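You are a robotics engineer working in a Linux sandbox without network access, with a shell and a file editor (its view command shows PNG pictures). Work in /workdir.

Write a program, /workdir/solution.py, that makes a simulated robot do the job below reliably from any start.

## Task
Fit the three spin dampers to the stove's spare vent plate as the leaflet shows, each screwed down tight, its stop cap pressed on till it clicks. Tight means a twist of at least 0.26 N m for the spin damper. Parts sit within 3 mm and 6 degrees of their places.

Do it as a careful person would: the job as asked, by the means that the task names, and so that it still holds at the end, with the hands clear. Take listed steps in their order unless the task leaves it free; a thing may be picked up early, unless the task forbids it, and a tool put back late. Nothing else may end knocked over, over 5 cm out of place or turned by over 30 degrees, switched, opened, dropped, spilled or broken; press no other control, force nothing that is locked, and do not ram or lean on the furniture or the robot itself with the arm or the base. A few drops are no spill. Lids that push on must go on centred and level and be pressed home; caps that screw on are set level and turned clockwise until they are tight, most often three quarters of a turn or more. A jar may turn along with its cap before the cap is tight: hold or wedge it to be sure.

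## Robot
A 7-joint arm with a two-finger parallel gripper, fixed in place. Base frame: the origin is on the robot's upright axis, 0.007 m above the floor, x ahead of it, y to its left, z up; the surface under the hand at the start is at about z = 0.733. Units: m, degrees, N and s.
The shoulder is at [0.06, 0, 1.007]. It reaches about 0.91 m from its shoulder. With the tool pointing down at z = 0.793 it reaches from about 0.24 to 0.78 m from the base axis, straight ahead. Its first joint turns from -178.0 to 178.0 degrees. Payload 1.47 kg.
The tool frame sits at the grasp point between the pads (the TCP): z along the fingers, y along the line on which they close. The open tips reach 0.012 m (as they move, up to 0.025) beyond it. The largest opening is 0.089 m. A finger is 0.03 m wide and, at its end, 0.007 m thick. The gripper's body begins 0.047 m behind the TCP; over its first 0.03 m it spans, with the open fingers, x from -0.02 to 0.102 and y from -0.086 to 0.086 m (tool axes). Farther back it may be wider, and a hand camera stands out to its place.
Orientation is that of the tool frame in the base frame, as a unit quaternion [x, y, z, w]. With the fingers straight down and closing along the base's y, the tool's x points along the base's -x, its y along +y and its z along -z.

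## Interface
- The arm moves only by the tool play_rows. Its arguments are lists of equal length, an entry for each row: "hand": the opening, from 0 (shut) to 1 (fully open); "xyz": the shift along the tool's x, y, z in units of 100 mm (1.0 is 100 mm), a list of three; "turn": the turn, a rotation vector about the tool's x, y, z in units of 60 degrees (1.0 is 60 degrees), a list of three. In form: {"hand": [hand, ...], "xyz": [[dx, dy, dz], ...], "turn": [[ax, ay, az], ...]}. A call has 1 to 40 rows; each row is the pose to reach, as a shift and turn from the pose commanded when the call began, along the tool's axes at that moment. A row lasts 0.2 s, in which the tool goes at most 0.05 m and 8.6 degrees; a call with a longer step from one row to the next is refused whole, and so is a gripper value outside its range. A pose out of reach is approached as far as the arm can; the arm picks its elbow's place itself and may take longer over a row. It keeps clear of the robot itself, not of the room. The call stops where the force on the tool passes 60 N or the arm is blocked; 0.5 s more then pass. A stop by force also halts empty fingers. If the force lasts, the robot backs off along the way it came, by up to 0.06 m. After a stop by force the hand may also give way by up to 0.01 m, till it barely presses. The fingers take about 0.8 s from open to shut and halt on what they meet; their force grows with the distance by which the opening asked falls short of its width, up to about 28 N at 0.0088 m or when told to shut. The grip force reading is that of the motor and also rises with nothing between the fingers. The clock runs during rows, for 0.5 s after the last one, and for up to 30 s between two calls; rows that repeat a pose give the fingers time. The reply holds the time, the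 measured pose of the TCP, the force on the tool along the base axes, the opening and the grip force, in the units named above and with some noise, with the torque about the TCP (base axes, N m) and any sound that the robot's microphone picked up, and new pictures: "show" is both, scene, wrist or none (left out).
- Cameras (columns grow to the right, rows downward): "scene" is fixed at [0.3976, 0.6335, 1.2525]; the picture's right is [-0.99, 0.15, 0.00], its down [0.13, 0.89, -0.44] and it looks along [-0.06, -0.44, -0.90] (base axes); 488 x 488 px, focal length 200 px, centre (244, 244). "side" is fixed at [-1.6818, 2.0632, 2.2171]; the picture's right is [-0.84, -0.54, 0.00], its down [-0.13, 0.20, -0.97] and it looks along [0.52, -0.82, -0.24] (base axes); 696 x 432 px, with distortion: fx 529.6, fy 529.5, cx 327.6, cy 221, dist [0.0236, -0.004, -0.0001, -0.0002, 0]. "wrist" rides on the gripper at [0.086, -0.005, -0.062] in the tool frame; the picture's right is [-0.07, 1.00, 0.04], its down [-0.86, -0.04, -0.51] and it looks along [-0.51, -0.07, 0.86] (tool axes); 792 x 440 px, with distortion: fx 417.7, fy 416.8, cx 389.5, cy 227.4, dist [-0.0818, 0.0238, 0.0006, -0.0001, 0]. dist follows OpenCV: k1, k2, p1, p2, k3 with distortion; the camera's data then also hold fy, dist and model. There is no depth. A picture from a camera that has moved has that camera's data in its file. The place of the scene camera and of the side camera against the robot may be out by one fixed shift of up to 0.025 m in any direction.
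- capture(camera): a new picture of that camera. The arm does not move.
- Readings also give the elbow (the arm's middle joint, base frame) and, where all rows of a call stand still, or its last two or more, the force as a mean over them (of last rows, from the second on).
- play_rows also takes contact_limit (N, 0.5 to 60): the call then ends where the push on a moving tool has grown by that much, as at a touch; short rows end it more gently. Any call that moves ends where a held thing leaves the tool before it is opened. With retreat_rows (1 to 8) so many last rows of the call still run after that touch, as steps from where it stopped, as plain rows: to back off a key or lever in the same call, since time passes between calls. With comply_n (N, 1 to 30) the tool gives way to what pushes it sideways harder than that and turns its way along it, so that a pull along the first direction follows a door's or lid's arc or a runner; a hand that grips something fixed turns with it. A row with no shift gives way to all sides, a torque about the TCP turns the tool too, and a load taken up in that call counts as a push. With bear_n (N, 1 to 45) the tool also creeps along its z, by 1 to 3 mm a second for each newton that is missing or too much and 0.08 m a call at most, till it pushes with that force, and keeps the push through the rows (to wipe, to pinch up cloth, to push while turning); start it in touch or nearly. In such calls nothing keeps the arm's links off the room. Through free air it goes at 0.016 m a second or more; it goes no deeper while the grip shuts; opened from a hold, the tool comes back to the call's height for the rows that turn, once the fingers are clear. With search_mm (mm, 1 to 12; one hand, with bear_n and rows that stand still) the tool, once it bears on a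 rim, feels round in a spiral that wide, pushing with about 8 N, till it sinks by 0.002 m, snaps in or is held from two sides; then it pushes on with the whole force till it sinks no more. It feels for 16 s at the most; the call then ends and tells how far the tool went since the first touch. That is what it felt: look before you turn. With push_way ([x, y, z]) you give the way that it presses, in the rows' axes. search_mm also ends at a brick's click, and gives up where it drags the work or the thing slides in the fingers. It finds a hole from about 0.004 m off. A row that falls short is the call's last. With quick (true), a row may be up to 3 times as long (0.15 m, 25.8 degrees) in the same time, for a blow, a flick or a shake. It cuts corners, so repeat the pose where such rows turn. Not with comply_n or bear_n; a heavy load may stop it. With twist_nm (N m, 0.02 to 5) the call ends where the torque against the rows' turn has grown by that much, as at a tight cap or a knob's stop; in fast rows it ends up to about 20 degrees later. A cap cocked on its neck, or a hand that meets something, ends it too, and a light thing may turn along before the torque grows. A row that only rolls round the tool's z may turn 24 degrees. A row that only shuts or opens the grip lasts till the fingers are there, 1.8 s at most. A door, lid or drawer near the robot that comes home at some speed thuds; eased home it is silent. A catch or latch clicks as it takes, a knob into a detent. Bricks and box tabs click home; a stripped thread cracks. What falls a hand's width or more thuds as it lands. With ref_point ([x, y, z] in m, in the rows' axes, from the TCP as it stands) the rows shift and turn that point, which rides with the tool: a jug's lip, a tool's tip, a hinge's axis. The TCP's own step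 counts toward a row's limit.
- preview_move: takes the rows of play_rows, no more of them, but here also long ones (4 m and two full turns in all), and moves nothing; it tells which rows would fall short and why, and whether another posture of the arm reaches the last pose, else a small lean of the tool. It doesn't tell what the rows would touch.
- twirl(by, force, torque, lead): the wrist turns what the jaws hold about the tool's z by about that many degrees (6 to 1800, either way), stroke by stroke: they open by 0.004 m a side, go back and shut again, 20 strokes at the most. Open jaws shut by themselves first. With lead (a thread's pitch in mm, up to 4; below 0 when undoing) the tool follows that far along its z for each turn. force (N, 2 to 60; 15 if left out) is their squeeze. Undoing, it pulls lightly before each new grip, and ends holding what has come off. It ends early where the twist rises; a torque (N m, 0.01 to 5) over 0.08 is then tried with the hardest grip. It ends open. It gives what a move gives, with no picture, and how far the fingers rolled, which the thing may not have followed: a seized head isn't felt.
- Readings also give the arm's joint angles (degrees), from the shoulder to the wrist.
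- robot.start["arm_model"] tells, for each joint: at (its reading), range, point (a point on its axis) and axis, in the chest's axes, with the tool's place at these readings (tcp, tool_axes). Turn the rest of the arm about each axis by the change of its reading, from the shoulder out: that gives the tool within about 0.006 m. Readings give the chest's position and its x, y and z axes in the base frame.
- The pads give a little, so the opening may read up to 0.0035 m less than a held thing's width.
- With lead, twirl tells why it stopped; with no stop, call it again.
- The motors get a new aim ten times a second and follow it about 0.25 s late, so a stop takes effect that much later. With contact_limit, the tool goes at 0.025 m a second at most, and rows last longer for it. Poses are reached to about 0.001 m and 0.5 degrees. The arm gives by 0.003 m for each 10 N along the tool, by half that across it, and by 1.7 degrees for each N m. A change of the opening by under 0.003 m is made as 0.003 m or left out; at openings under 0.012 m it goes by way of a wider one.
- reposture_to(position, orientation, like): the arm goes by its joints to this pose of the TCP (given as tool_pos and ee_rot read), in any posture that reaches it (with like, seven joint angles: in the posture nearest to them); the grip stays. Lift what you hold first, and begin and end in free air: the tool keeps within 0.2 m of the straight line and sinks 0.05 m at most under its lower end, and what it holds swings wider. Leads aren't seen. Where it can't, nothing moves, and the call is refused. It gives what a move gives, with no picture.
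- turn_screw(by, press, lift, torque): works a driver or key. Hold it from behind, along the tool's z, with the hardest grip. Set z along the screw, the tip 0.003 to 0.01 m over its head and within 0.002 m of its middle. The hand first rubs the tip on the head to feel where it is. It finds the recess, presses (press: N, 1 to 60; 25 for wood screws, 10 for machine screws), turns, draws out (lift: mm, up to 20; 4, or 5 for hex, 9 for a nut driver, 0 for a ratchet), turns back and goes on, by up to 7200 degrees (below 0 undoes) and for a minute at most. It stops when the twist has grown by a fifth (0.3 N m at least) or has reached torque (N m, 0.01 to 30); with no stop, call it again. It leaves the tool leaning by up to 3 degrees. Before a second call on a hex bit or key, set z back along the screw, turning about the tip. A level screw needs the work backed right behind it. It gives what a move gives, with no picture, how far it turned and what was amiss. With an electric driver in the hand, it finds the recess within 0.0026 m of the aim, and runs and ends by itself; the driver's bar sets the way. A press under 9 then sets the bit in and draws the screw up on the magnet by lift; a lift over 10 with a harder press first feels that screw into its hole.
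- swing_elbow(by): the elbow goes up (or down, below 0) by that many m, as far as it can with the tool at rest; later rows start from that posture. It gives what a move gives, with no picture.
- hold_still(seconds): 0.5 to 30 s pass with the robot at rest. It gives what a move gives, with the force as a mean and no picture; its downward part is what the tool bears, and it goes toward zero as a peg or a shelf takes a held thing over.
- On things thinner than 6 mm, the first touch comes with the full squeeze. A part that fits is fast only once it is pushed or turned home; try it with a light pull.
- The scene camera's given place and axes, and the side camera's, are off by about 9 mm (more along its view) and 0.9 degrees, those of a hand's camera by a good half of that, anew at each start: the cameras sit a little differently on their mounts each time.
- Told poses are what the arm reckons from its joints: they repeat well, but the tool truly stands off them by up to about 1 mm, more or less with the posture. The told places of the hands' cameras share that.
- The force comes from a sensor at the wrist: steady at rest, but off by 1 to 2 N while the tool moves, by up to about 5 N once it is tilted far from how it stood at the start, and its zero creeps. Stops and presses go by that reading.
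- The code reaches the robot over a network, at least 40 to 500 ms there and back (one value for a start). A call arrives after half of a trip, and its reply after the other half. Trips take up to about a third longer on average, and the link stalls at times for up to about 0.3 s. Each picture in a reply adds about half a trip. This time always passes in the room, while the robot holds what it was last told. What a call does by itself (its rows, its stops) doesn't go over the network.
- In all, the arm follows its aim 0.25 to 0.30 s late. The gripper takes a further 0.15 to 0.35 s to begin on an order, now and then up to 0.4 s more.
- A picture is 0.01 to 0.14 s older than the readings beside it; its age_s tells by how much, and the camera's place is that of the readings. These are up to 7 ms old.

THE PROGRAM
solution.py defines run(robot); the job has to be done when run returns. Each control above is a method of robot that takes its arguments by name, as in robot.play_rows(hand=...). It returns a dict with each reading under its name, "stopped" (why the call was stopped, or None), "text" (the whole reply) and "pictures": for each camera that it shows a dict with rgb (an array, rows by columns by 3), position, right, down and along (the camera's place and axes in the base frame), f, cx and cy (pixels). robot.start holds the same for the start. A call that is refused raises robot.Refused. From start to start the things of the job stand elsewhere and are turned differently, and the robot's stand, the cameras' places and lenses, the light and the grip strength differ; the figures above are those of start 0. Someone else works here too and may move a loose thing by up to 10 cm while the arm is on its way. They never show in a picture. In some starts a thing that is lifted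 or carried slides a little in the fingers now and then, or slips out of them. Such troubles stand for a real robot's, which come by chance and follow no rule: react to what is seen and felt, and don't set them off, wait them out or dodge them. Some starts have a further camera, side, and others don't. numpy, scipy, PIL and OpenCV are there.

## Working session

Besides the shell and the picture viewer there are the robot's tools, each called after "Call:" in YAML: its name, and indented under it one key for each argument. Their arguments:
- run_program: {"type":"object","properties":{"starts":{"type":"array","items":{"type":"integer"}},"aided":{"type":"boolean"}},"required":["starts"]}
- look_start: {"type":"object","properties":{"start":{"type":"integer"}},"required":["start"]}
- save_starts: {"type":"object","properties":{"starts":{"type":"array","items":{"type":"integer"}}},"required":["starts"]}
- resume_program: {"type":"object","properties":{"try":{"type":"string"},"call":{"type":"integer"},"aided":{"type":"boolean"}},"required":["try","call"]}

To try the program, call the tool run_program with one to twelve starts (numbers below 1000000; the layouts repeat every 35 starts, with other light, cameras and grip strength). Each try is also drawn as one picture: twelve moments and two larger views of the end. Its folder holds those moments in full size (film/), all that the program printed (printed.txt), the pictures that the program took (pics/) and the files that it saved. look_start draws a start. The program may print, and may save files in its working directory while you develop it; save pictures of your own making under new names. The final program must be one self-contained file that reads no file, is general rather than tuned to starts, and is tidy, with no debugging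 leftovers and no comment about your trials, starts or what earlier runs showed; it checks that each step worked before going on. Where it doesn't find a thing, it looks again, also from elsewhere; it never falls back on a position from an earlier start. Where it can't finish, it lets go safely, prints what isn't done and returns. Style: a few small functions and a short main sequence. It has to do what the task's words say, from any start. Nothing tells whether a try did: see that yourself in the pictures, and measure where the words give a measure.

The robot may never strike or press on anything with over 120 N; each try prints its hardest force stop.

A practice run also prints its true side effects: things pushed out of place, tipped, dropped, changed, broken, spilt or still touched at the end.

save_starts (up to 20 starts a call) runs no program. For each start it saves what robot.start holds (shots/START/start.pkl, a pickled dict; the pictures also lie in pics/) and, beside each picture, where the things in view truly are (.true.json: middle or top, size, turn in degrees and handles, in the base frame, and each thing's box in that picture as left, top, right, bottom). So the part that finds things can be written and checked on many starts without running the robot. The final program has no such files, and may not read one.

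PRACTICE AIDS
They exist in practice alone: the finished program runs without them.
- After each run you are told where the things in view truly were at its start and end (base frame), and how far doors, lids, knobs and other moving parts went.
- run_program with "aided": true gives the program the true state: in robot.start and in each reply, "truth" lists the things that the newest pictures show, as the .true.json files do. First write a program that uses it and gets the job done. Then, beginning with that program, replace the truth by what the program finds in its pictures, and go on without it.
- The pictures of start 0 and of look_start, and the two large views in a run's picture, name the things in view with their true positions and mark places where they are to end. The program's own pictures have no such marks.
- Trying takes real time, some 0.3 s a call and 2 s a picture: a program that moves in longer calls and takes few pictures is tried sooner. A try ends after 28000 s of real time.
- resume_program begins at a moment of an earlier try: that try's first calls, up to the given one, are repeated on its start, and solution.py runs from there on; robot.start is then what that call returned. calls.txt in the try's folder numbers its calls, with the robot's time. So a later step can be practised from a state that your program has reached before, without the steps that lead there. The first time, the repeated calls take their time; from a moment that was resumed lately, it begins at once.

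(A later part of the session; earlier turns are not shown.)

View /workdir/pics/all_scene.png

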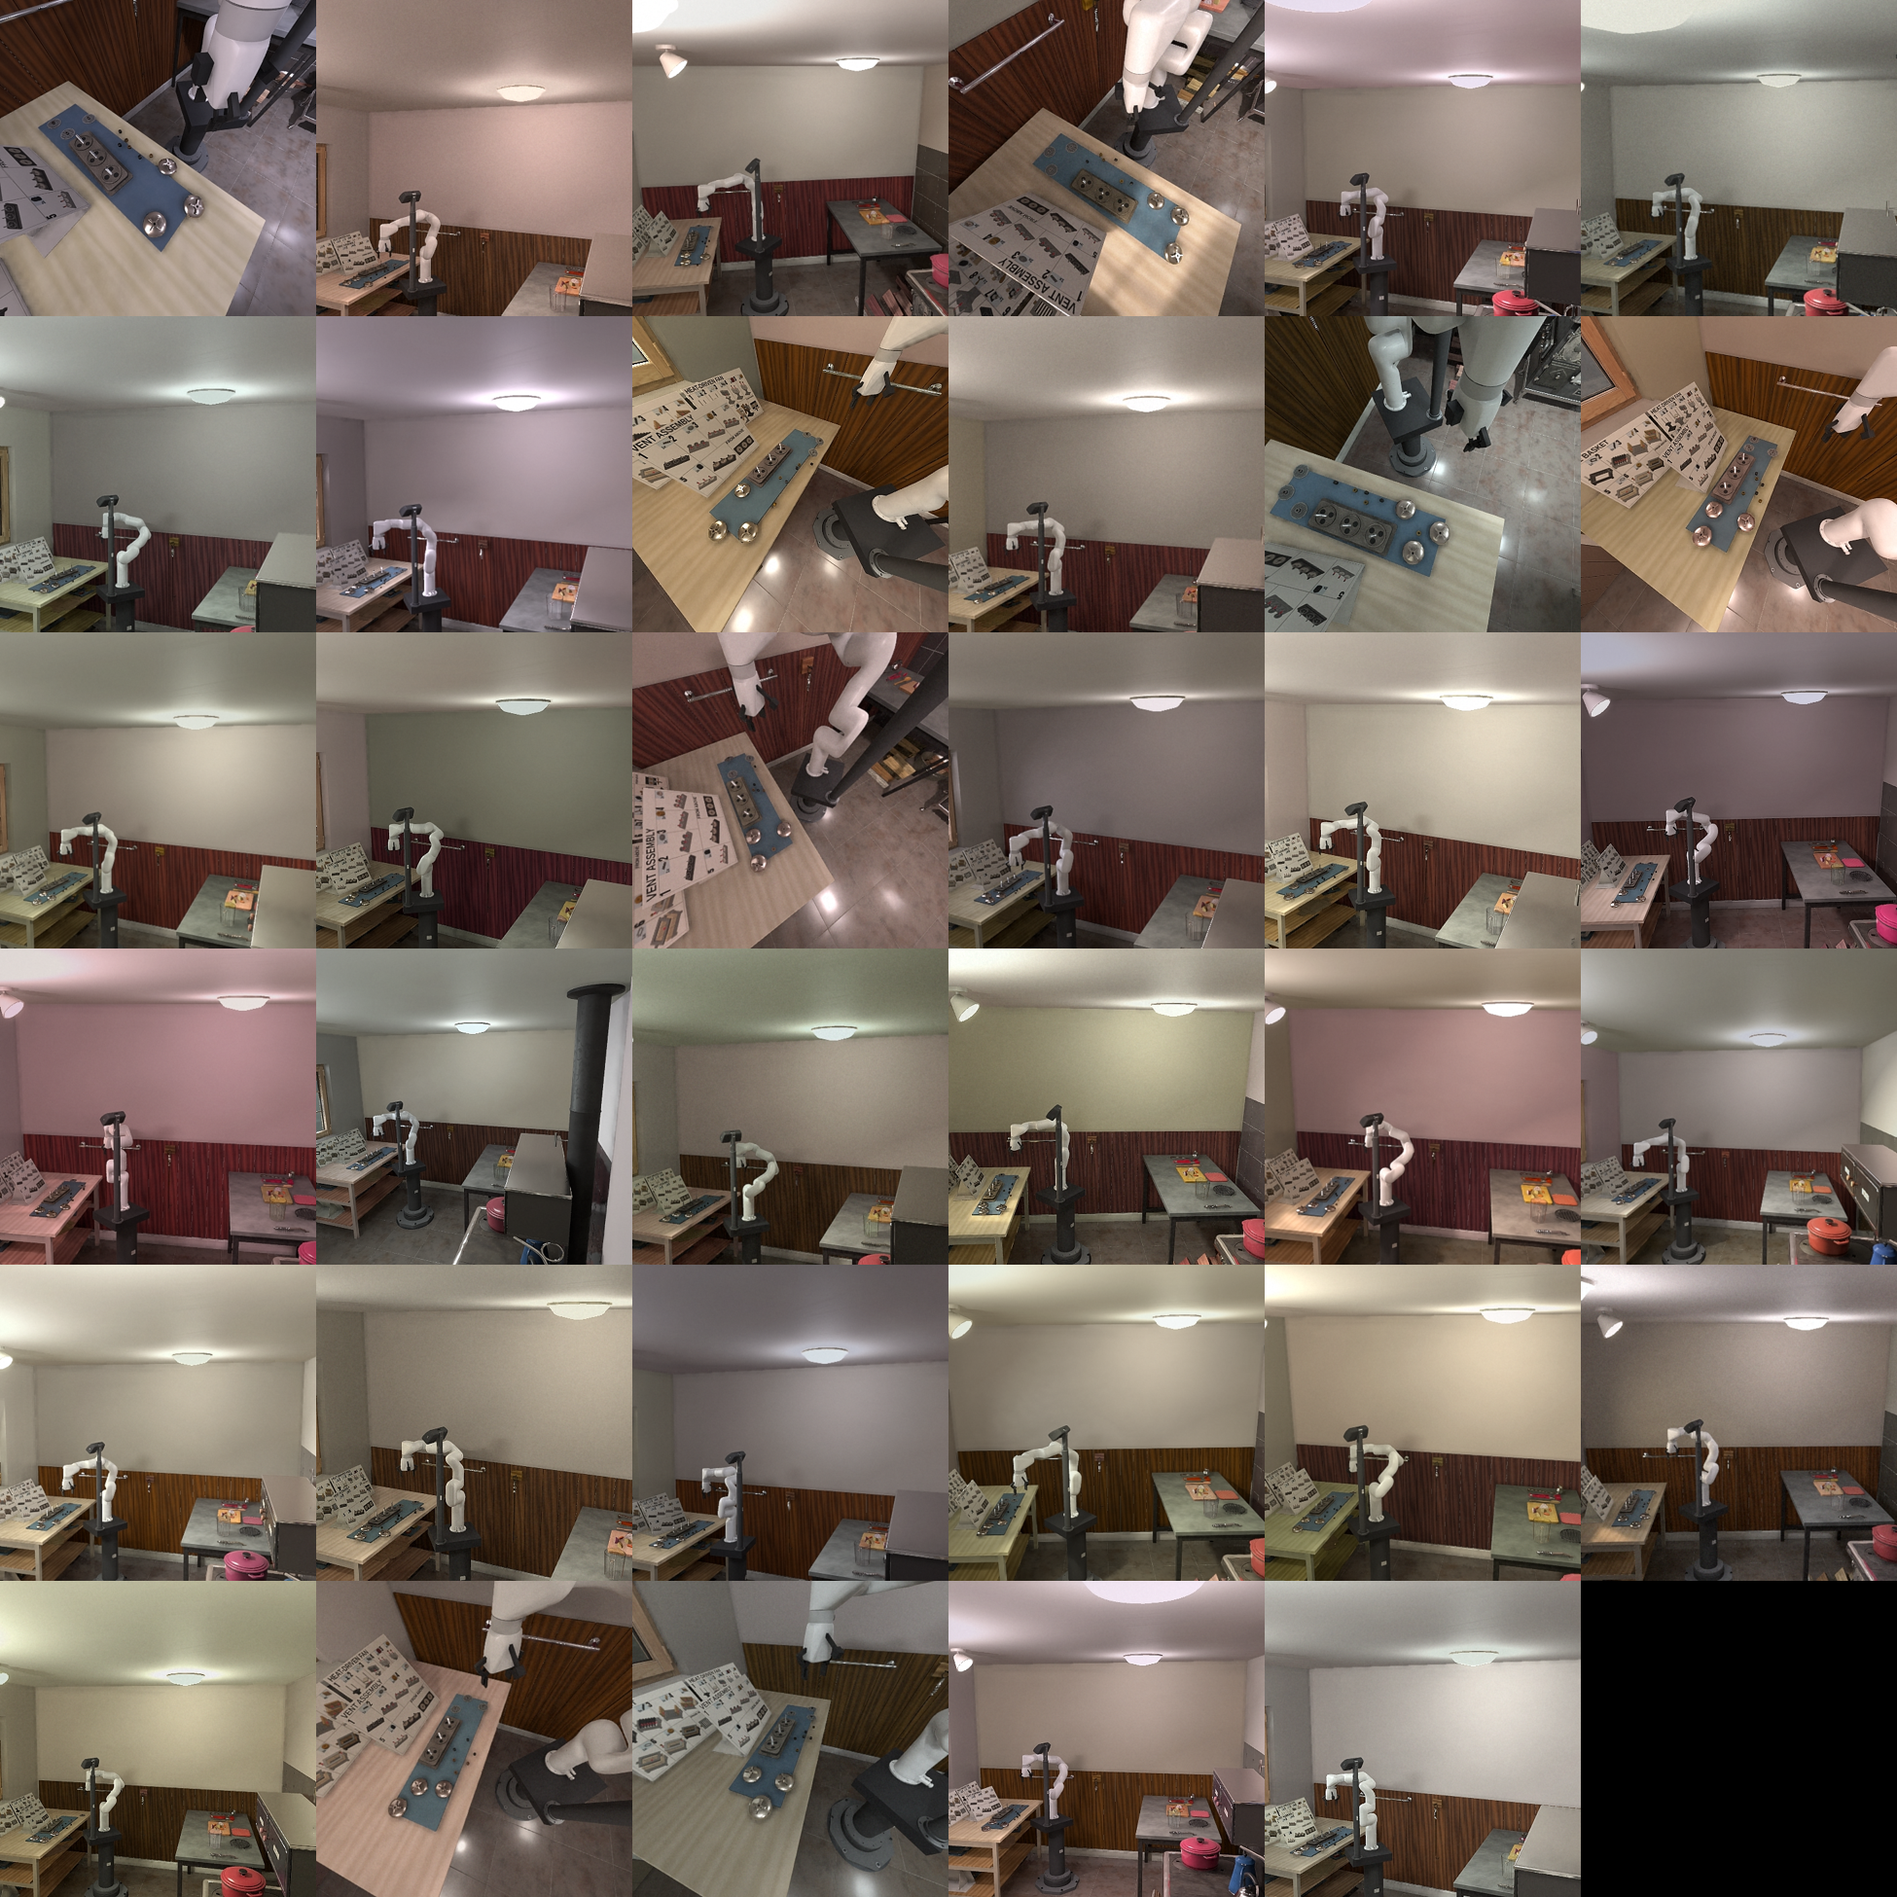

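View /workdir/pics/all_wrist.png

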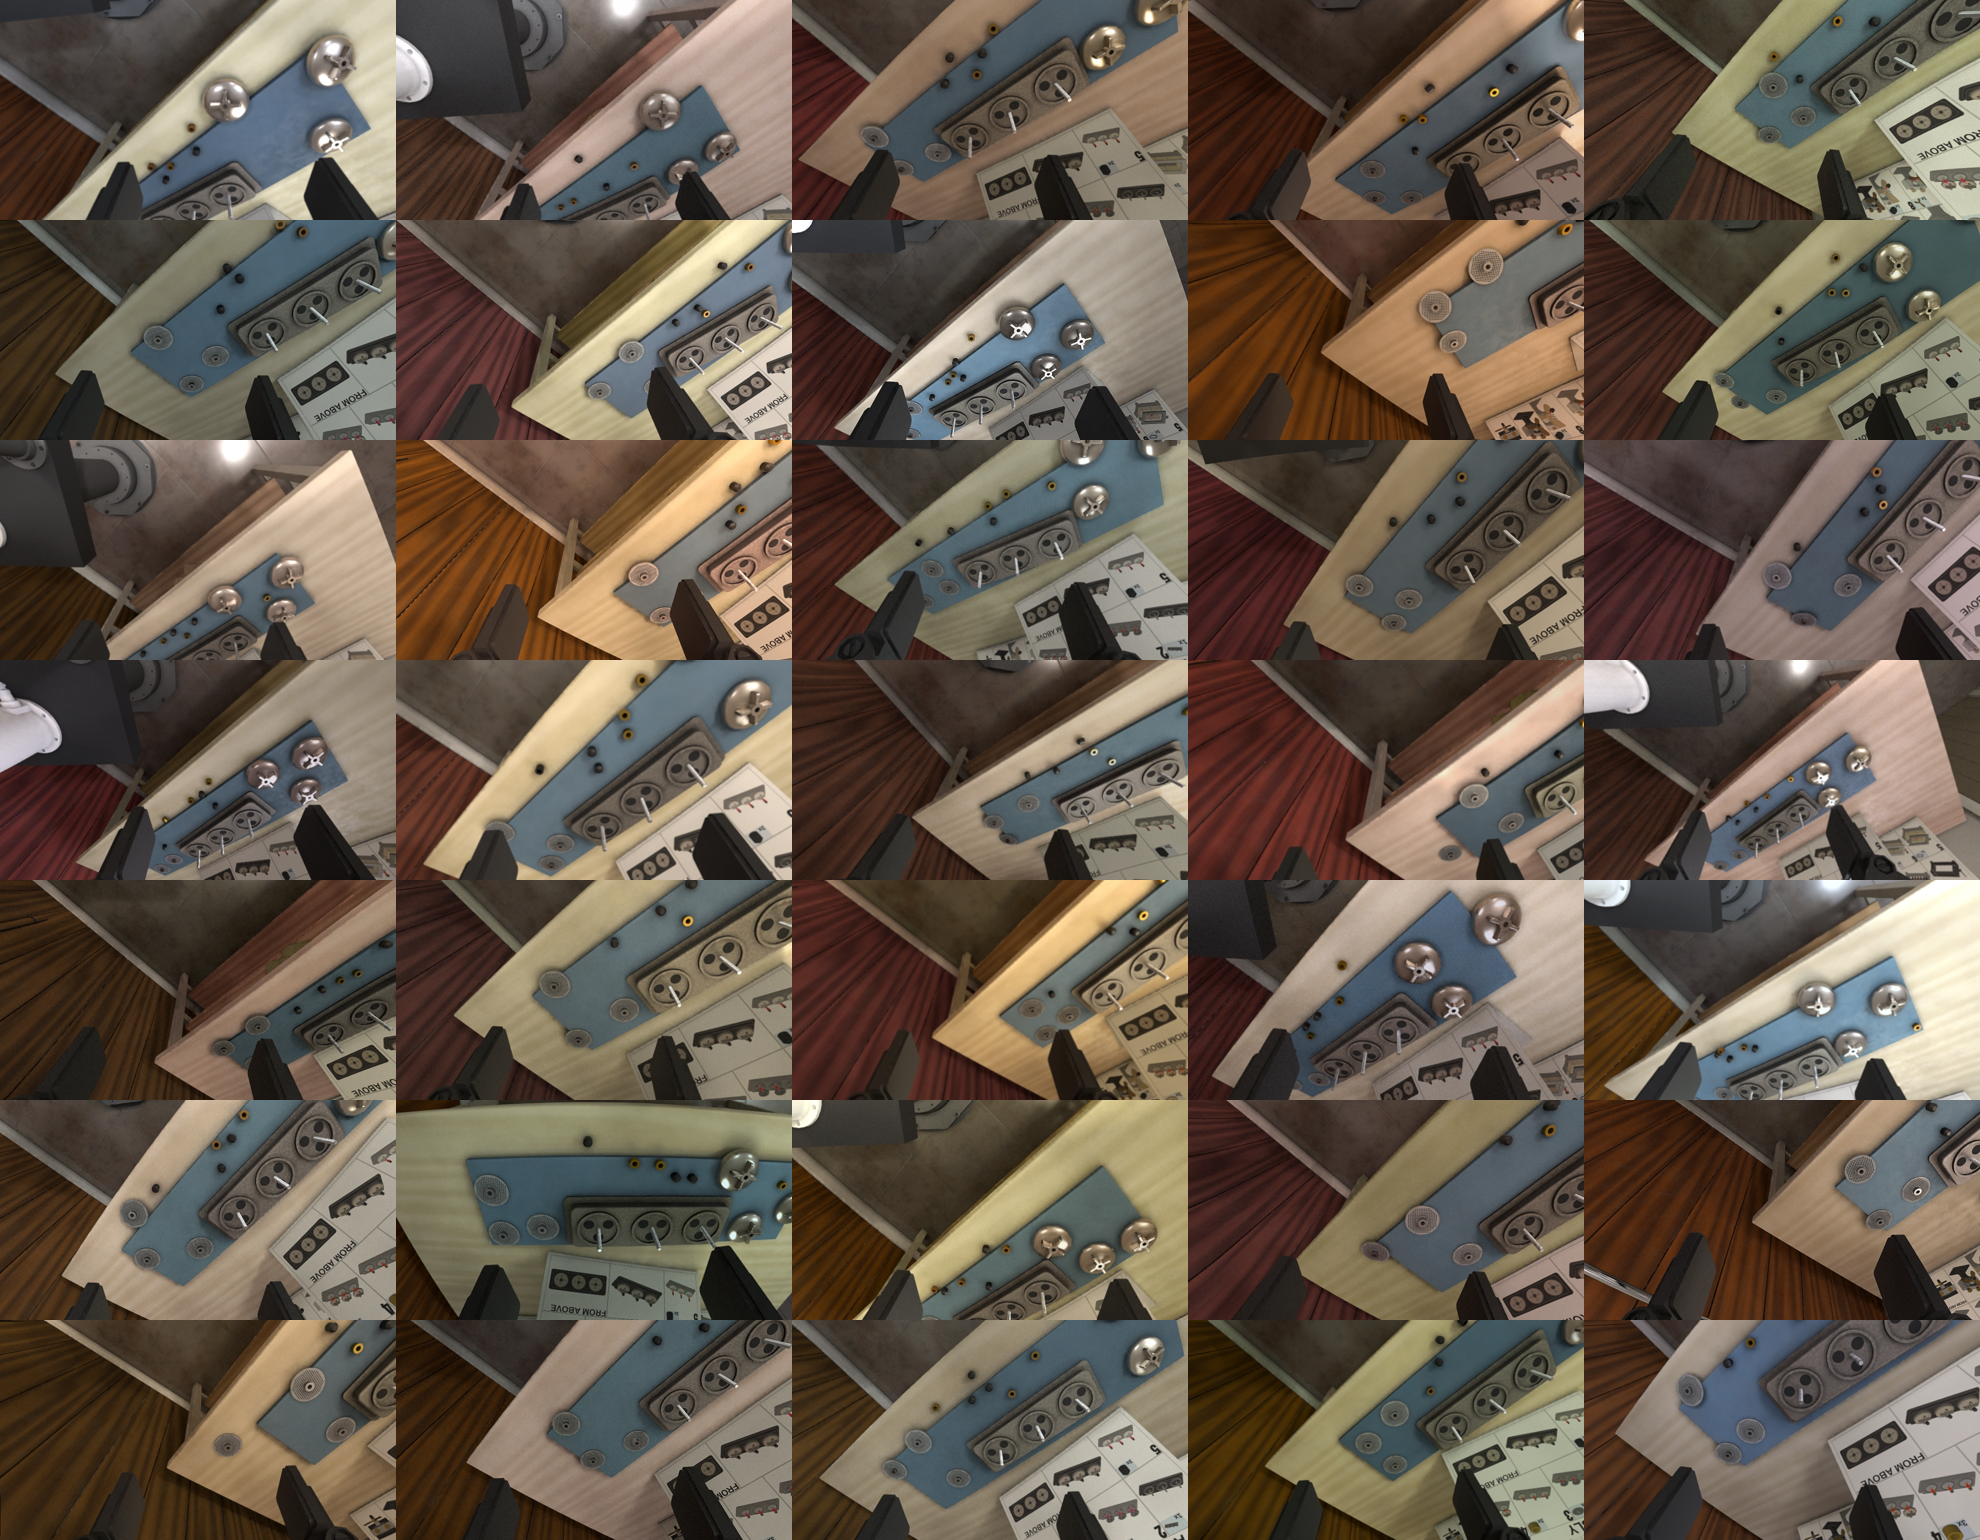

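```bash
cd /workdir; cat > base.py <<'E'
import numpy as np, cv2, pickle
from scipy.spatial.transform import Rotation as Rot

def down(az, lean=0.0):
    """Tool pointing down; camera behind, looking toward azimuth az; lean>0 tips the fingers toward az."""
    return (Rot.from_euler('z', az, degrees=True) * Rot.from_euler('y', 180 - lean, degrees=True)).as_matrix()

class Arm:
    def __init__(s, robot):
        s.r = robot; s.hand = 1.0; s.n = 0
        s.take(robot.start)
    def take(s, rep):
        s.last = rep
        s.p = np.array(rep['tool_pos'], float); s.R = Rot.from_quat(rep['ee_rot']).as_matrix()
        return rep
    def rows(s, p, R, step=0.04, ang=8.0, hand=None, hold=0):
        d = s.R.T @ (np.asarray(p) - s.p); w = Rot.from_matrix(s.R.T @ R).as_rotvec(degrees=True)
        n = int(max(1, np.ceil(np.linalg.norm(d) / step), np.ceil(np.linalg.norm(w) / ang)))
        t = [(i + 1) / n for i in range(n)] + [1.0] * hold
        return dict(hand=[s.hand] * len(t), xyz=[list(d * k * 10) for k in t], turn=[list(w * k / 60) for k in t])
    def go(s, p, R=None, step=0.04, ang=8.0, hand=None, hold=0, **kw):
        if hand is not None: s.hand = hand
        return s.take(s.r.play_rows(**s.rows(p, s.R if R is None else R, step, ang, hand, hold), **kw))
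E
cat base.py > solution.py; cat >> solution.py <<'E'
def run(robot):
    a = Arm(robot)
    T = robot.start['truth']
    print(T)
    T = T if isinstance(T, list) else T['things']
    pl = [t for t in T if t['name']=='vent plate'][0]
    c = np.array(pl['centre']); az = pl['yaw']+90
    u = np.array([np.cos(np.radians(az)), np.sin(np.radians(az)),0])
    def view(target, az, lean, dist, off=(0,0)):
        R = down(az, lean)
        cam = np.array([0.086,0,-0.062]); al = np.array([-0.35,0,0.94])
        p = np.array(target) - R@(cam+al*dist)
        rep=a.go(p,R,show='wrist')
        print(np.round(p,4), rep['text'][:900])
    view(c+u*0.25+[0,0,0.09], az, 25, 0.42)
    v=np.array([-u[1],u[0],0])
    view(c+u*0.25+v*0.1+[0,0,0.13], az, 30, 0.25)
    view(c+u*0.25-v*0.1+[0,0,0.13], az, 30, 0.25)
    view(c+u*0.2-v*0.1+[0,0,0.04], az, 25, 0.25)
    view(c+u*0.2+v*0.1+[0,0,0.04], az, 25, 0.25)
    view(c, az, 0, 0.2)
    view(c, az, 40, 0.2)
    for n in ('spark screen','brass collar','stop cap','spin damper'):
        t=sorted([t for t in T if t['name']==n and t['tilt']==0],key=lambda t:np.hypot(*t['centre'][:2]))[0]
        a.go(a.p*[1,1,0]+[0,0,0.92])
        view(t['centre'],az,0,0.25)
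        view(t['centre'],az,-15,0.13)
        view(t['centre'],az,25,0.14)
    a.go(a.p*[1,1,0]+[0,0,0.95])
E
```

```text
(no output)
```

Call:
run_program:
  starts: [2]
  aided: true

```text
start 2: the program ran to its end; ended at 47 s after 24 calls; force stops 0; side effects: none; picture: runs/003_start2/film.png
truly, at the start (base frame, m): vent plate middle [0.516, 0.44, 0.796], turned -48.0 degrees; spark screen middle [0.626, 0.107, 0.756], turned 106.0 degrees; spark screen middle [0.673, 0.269, 0.756], turned -110.0 degrees; brass collar middle [0.35, 0.39, 0.744], turned -10.0 degrees; spark screen middle [0.746, 0.155, 0.756], turned 15.0 degrees; brass collar middle [0.438, 0.364, 0.755], turned 57.0 degrees; spin damper middle [0.207, 0.527, 0.763], turned 36.0 degrees; stop cap middle [0.394, 0.372, 0.759], turned -173.0 degrees; spin damper middle [0.366, 0.611, 0.767], turned 118.0 degrees; stop cap middle [0.462, 0.299, 0.759], turned 45.0 degrees; spin damper middle [0.271, 0.684, 0.767], turned 132.0 degrees; stop cap middle [0.409, 0.309, 0.747], turned 62.0 degrees; damper parts board middle [0.488, 0.415, 0.744], turned -48.0 degrees; damper leaflet middle [0.714, 0.604, 0.871], turned -51.0 degrees
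truly, at the end (base frame, m): vent plate middle [0.516, 0.44, 0.796], turned -48.0 degrees; spark screen middle [0.626, 0.107, 0.756], turned 106.0 degrees; spark screen middle [0.673, 0.269, 0.756], turned -110.0 degrees; spark screen middle [0.746, 0.155, 0.756], turned 15.0 degrees; spin damper middle [0.207, 0.527, 0.763], turned 36.0 degrees; spin damper middle [0.366, 0.611, 0.767], turned 118.0 degrees; spin damper middle [0.271, 0.684, 0.767], turned 132.0 degrees; damper parts board middle [0.488, 0.415, 0.744], turned -48.0 degrees; damper leaflet middle [0.714, 0.604, 0.871], turned -51.0 degrees
truly, parts that move: brown mailer front wall turns from 90 (shut) to 0 (open) degrees: 0 at the start, 0 to 0 on the way, 0 at the end; brown mailer right front ear turns from 90 (shut) to 0 (open) degrees: -0 at the start, -0 to -0 on the way, -0 at the end; brown mailer right outer wall turns from 90 (shut) to 0 (open) degrees: -0 at the start, -0 to -0 on the way, -0 at the end; brown mailer right inner wall turns from 90 (shut) to 0 (open) degrees: 0 at the start, 0 to 0 on the way, 0 at the end
on: [-0.0001, 0.0, 1.007]
chest axes: [[1.0, 0.0, 0.0], [0.0, 1.0, 0.0], [0.0, 0.0, 1.0]]
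[0.4497 0.3456 0.7947] time_s: 36.1
tool_pos: [0.4514, 0.3452, 0.7963]
ee_rot: [-0.352, 0.927, -0.049, -0.122]
wrist_force: [-0.3, 0.1, -0.3]
ft_torque: [-0.03, -0.05, 0.01]
width: 0.0887
gripper_force: 0.1
joint angles: [-12.0, 78.5, 86.0, 92.8, -69.5, 97.6, -141.4]
elbow: [0.3521, -0.0089, 1.0621]
joints allow a turn about the tool's z of: [340.0, -30.0]
chest position: [-0.0001, 0.0, 1.007]
chest axes: [[1.0, 0.0, 0.0], [0.0, 1.0, 0.0], [0.0, 0.0, 1.0]]
[0.4121 0.3118 0.8257] time_s: 38.8
tool_pos: [0.4114, 0.3113, 0.8241]
ee_rot: [-0.349, 0.912, 0.078, 0.203]
wrist_force: [-0.3, 0.0, 0.3]
ft_torque: [0.0, -0.03, -0.01]
width: 0.0887
gripper_force: 0.0
joint angles: [-47.4, 79.2, 91.7, 141.4, -103.0, 67.9, -122.8]
elbow: [0.2928, -0.1761, 1.063]
joints allow a turn about the tool's z of: [310.0, -50.0]
chest position: [-0.0001, 0.0, 1.007]
chest axes: [[1.0, 0.0, 0.0], [0.0, 1.0, 0.0], [0.0, 0.0, 1.0]]
[0.3649 0.61   0.94  ] time_s: 42.6
tool_pos: [0.3641, 0.6102, 0.939]
ee_rot: [-0.361, 0.933, -0.002, -0.002]
wrist_force: [0.1, -0.4, -0.5]
ft_torque: [0.04, -0.01, 0.01]
width: 0.0887
gripper_force: 0.0
joint angles: [38.6, 69.8, 83.5, 44.2, -71.2, 100.3, -139.0]
elbow: [0.244, 0.214, 1.1019]
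joints allow a turn about the tool's z of: [320.0, -30.0]
chest position: [-0.0001, 0.0, 1.007]
chest axes: [[1.0, 0.0001, 0.0], [-0.0001, 1.0, 0.0], [0.0, 0.0, 1.0]]
[0.4067 0.6476 0.8147] time_s: 44.0
tool_pos: [0.3723, 0.6169, 0.9134]
ee_rot: [-0.361, 0.932, -0.01, -0.025]
wrist_force: [-0.3, -0.2, -0.1]
ft_torque: [0.02, -0.04, 0.0]
width: 0.0887
gripper_force: 0.1
joint angles: [53.7, 73.9, 75.0, 18.8, -69.1, 103.2, -149.8]
elbow: [0.188, 0.26, 1.0748]
out of reach, approached as far as the arm can: row 1 (row 1: the arm is stretched; short by 0.007 m and 1.0 degrees)
joints allow a turn about the tool's z of: [320.0, -30.0]
chest position: [-0.0001, 0.0, 1.007]
chest axes: [[1.0, 0.0, 0.0], [0.0, 1.0, 0.0], [0.0, 0.0, 1.0]]
[0.3691 0.6138 0.8457] time_s: 45.7
tool_pos: [0.3687, 0.6137, 0.8473]
ee_rot: [-0.346, 0.912, 0.078, 0.205]
wrist_force: [-0.3, 0.0, 0.3]
ft_torque: [-0.01, -0.04, 0.0]
width: 0.0887
gripper_force: 0.0
joint angles: [16.8, 65.7, 73.7, 90.1, -88.8, 63.3, -112.9]
elbow: [0.3068, 0.1269, 1.1139]
joints allow a turn about the tool's z of: [290.0, -60.0]
chest position: [-0.0001, 0.0, 1.007]
chest axes: [[1.0, 0.0, 0.0], [0.0, 1.0, 0.0], [0.0, 0.0, 1.0]]
```

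```bash
cd /workdir; ls runs/003_start2 runs/003_start2/pics | head -80; grep -E "joint angles|out of reach|allow" runs/003_start2/printed.txt | head -60; cat > mont.py <<'E'
import sys
from PIL import Image
def mont(files,out,n=2,scale=1.0):
    ims=[Image.open(f).convert('RGB') for f in files]
    w=int(max(i.width for i in ims)*scale);h=int(max(i.height for i in ims)*scale)
    im=Image.new('RGB',(w*n,h*((len(ims)+n-1)//n)))
    for k,i in enumerate(ims): im.paste(i.resize((int(i.width*scale),int(i.height*scale)),Image.LANCZOS),(w*(k%n),h*(k//n)))
    im.save(out)
if __name__=='__main__': mont(sys.argv[4:],sys.argv[1],int(sys.argv[2]),float(sys.argv[3]))
E
python3 - <<'E'
import glob
from mont import *
f=sorted(glob.glob('/workdir/runs/003_start2/pics/*wrist.png'))
print(len(f))
f=f[-19:]
mont(f[:5],'pics/a.png',2)
Image.open('pics/a.png').rotate(180).save('pics/a.png')
mont(f[5:13],'pics/b.png',2)
mont(f[13:],'pics/c.png',2)
E
```

```text
runs/003_start2:
calls.txt
film
film.png
pics
printed.txt
solution.py

runs/003_start2/pics:
000_scene.json
000_scene.png
000_side.json
000_side.png
000_wrist.json
000_wrist.png
001_wrist.json
001_wrist.png
002_wrist.json
002_wrist.png
003_wrist.json
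003_wrist.png
005_wrist.json
005_wrist.png
006_wrist.json
006_wrist.png
007_wrist.json
007_wrist.png
009_wrist.json
009_wrist.png
011_wrist.json
011_wrist.png
013_wrist.json
013_wrist.png
014_wrist.json
014_wrist.png
017_wrist.json
017_wrist.png
018_wrist.json
018_wrist.png
019_wrist.json
019_wrist.png
022_wrist.json
022_wrist.png
023_wrist.json
023_wrist.png
025_wrist.json
025_wrist.png
027_wrist.json
027_wrist.png
029_wrist.json
029_wrist.png
030_wrist.json
030_wrist.png
joint angles: [37.9, 27.7, 10.1, 57.0, -6.5, 70.7, -175.4]
joints allow a turn about the tool's z of: [360.0, 0.0]
joint angles: [48.8, 53.5, 6.6, 27.0, -10.7, 71.1, -169.7]
out of reach, approached as far as the arm can: row 4 (row 4: the arm is stretched; short by 0.005 m and 0.0 degrees)
joints allow a turn about the tool's z of: [350.0, 0.0]
joint angles: [32.3, 60.3, 39.7, 20.8, -36.7, 73.0, -176.4]
out of reach, approached as far as the arm can: row 4 (row 4: joint 7 at its end (1 is at the shoulder); short by 0.013 m and 0.0 degrees)
joints allow a turn about the tool's z of: [350.0, 0.0]
joint angles: [10.9, 51.7, 48.0, 58.0, -40.1, 58.5, -170.3]
joints allow a turn about the tool's z of: [360.0, -10.0]
joint angles: [31.7, 52.6, 43.5, 52.8, -44.2, 61.9, -153.6]
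joints allow a turn about the tool's z of: [350.0, -20.0]
joint angles: [15.4, 47.9, 48.6, 68.3, -34.5, 77.9, -161.2]
joints allow a turn about the tool's z of: [360.0, -20.0]
joint angles: [3.6, 12.8, 33.4, 129.0, -76.6, 2.0, -112.5]
joints allow a turn about the tool's z of: [360.0, -60.0]
joint angles: [-44.1, 66.9, 93.3, 89.5, -66.5, 93.3, -175.3]
joints allow a turn about the tool's z of: [360.0, 0.0]
joint angles: [-26.6, 87.5, 102.1, 72.5, -90.4, 112.2, -175.4]
out of reach, approached as far as the arm can: row 3 (row 3: joint 7 at its end (1 is at the shoulder); short by 0.012 m and 1.0 degrees)
joints allow a turn about the tool's z of: [350.0, 0.0]
joint angles: [-61.9, 100.0, 98.6, 115.0, -99.9, 77.7, -170.2]
joints allow a turn about the tool's z of: [340.0, 0.0]
joint angles: [-16.9, 72.2, 103.1, 112.1, -68.4, 94.8, -123.5]
joints allow a turn about the tool's z of: [330.0, -50.0]
joint angles: [0.2, 79.9, 85.8, 88.6, -69.1, 96.4, -133.8]
joints allow a turn about the tool's z of: [340.0, -40.0]
joint angles: [-29.0, 76.2, 91.1, 136.8, -103.4, 71.4, -109.1]
joints allow a turn about the tool's z of: [290.0, -60.0]
joint angles: [-32.4, 73.1, 105.2, 116.9, -67.8, 94.9, -134.3]
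joints allow a turn about the tool's z of: [350.0, -40.0]
joint angles: [-12.0, 78.5, 86.0, 92.8, -69.5, 97.6, -141.4]
joints allow a turn about the tool's z of: [340.0, -30.0]
joint angles: [-47.4, 79.2, 91.7, 141.4, -103.0, 67.9, -122.8]
joints allow a turn about the tool's z of: [310.0, -50.0]
joint angles: [38.6, 69.8, 83.5, 44.2, -71.2, 100.3, -139.0]
joints allow a turn about the tool's z of: [320.0, -30.0]
joint angles: [53.7, 73.9, 75.0, 18.8, -69.1, 103.2, -149.8]
out of reach, approached as far as the arm can: row 1 (row 1: the arm is stretched; short by 0.007 m and 1.0 degrees)
joints allow a turn about the tool's z of: [320.0, -30.0]
joint angles: [16.8, 65.7, 73.7, 90.1, -88.8, 63.3, -112.9]
joints allow a turn about the tool's z of: [290.0, -60.0]
20
```

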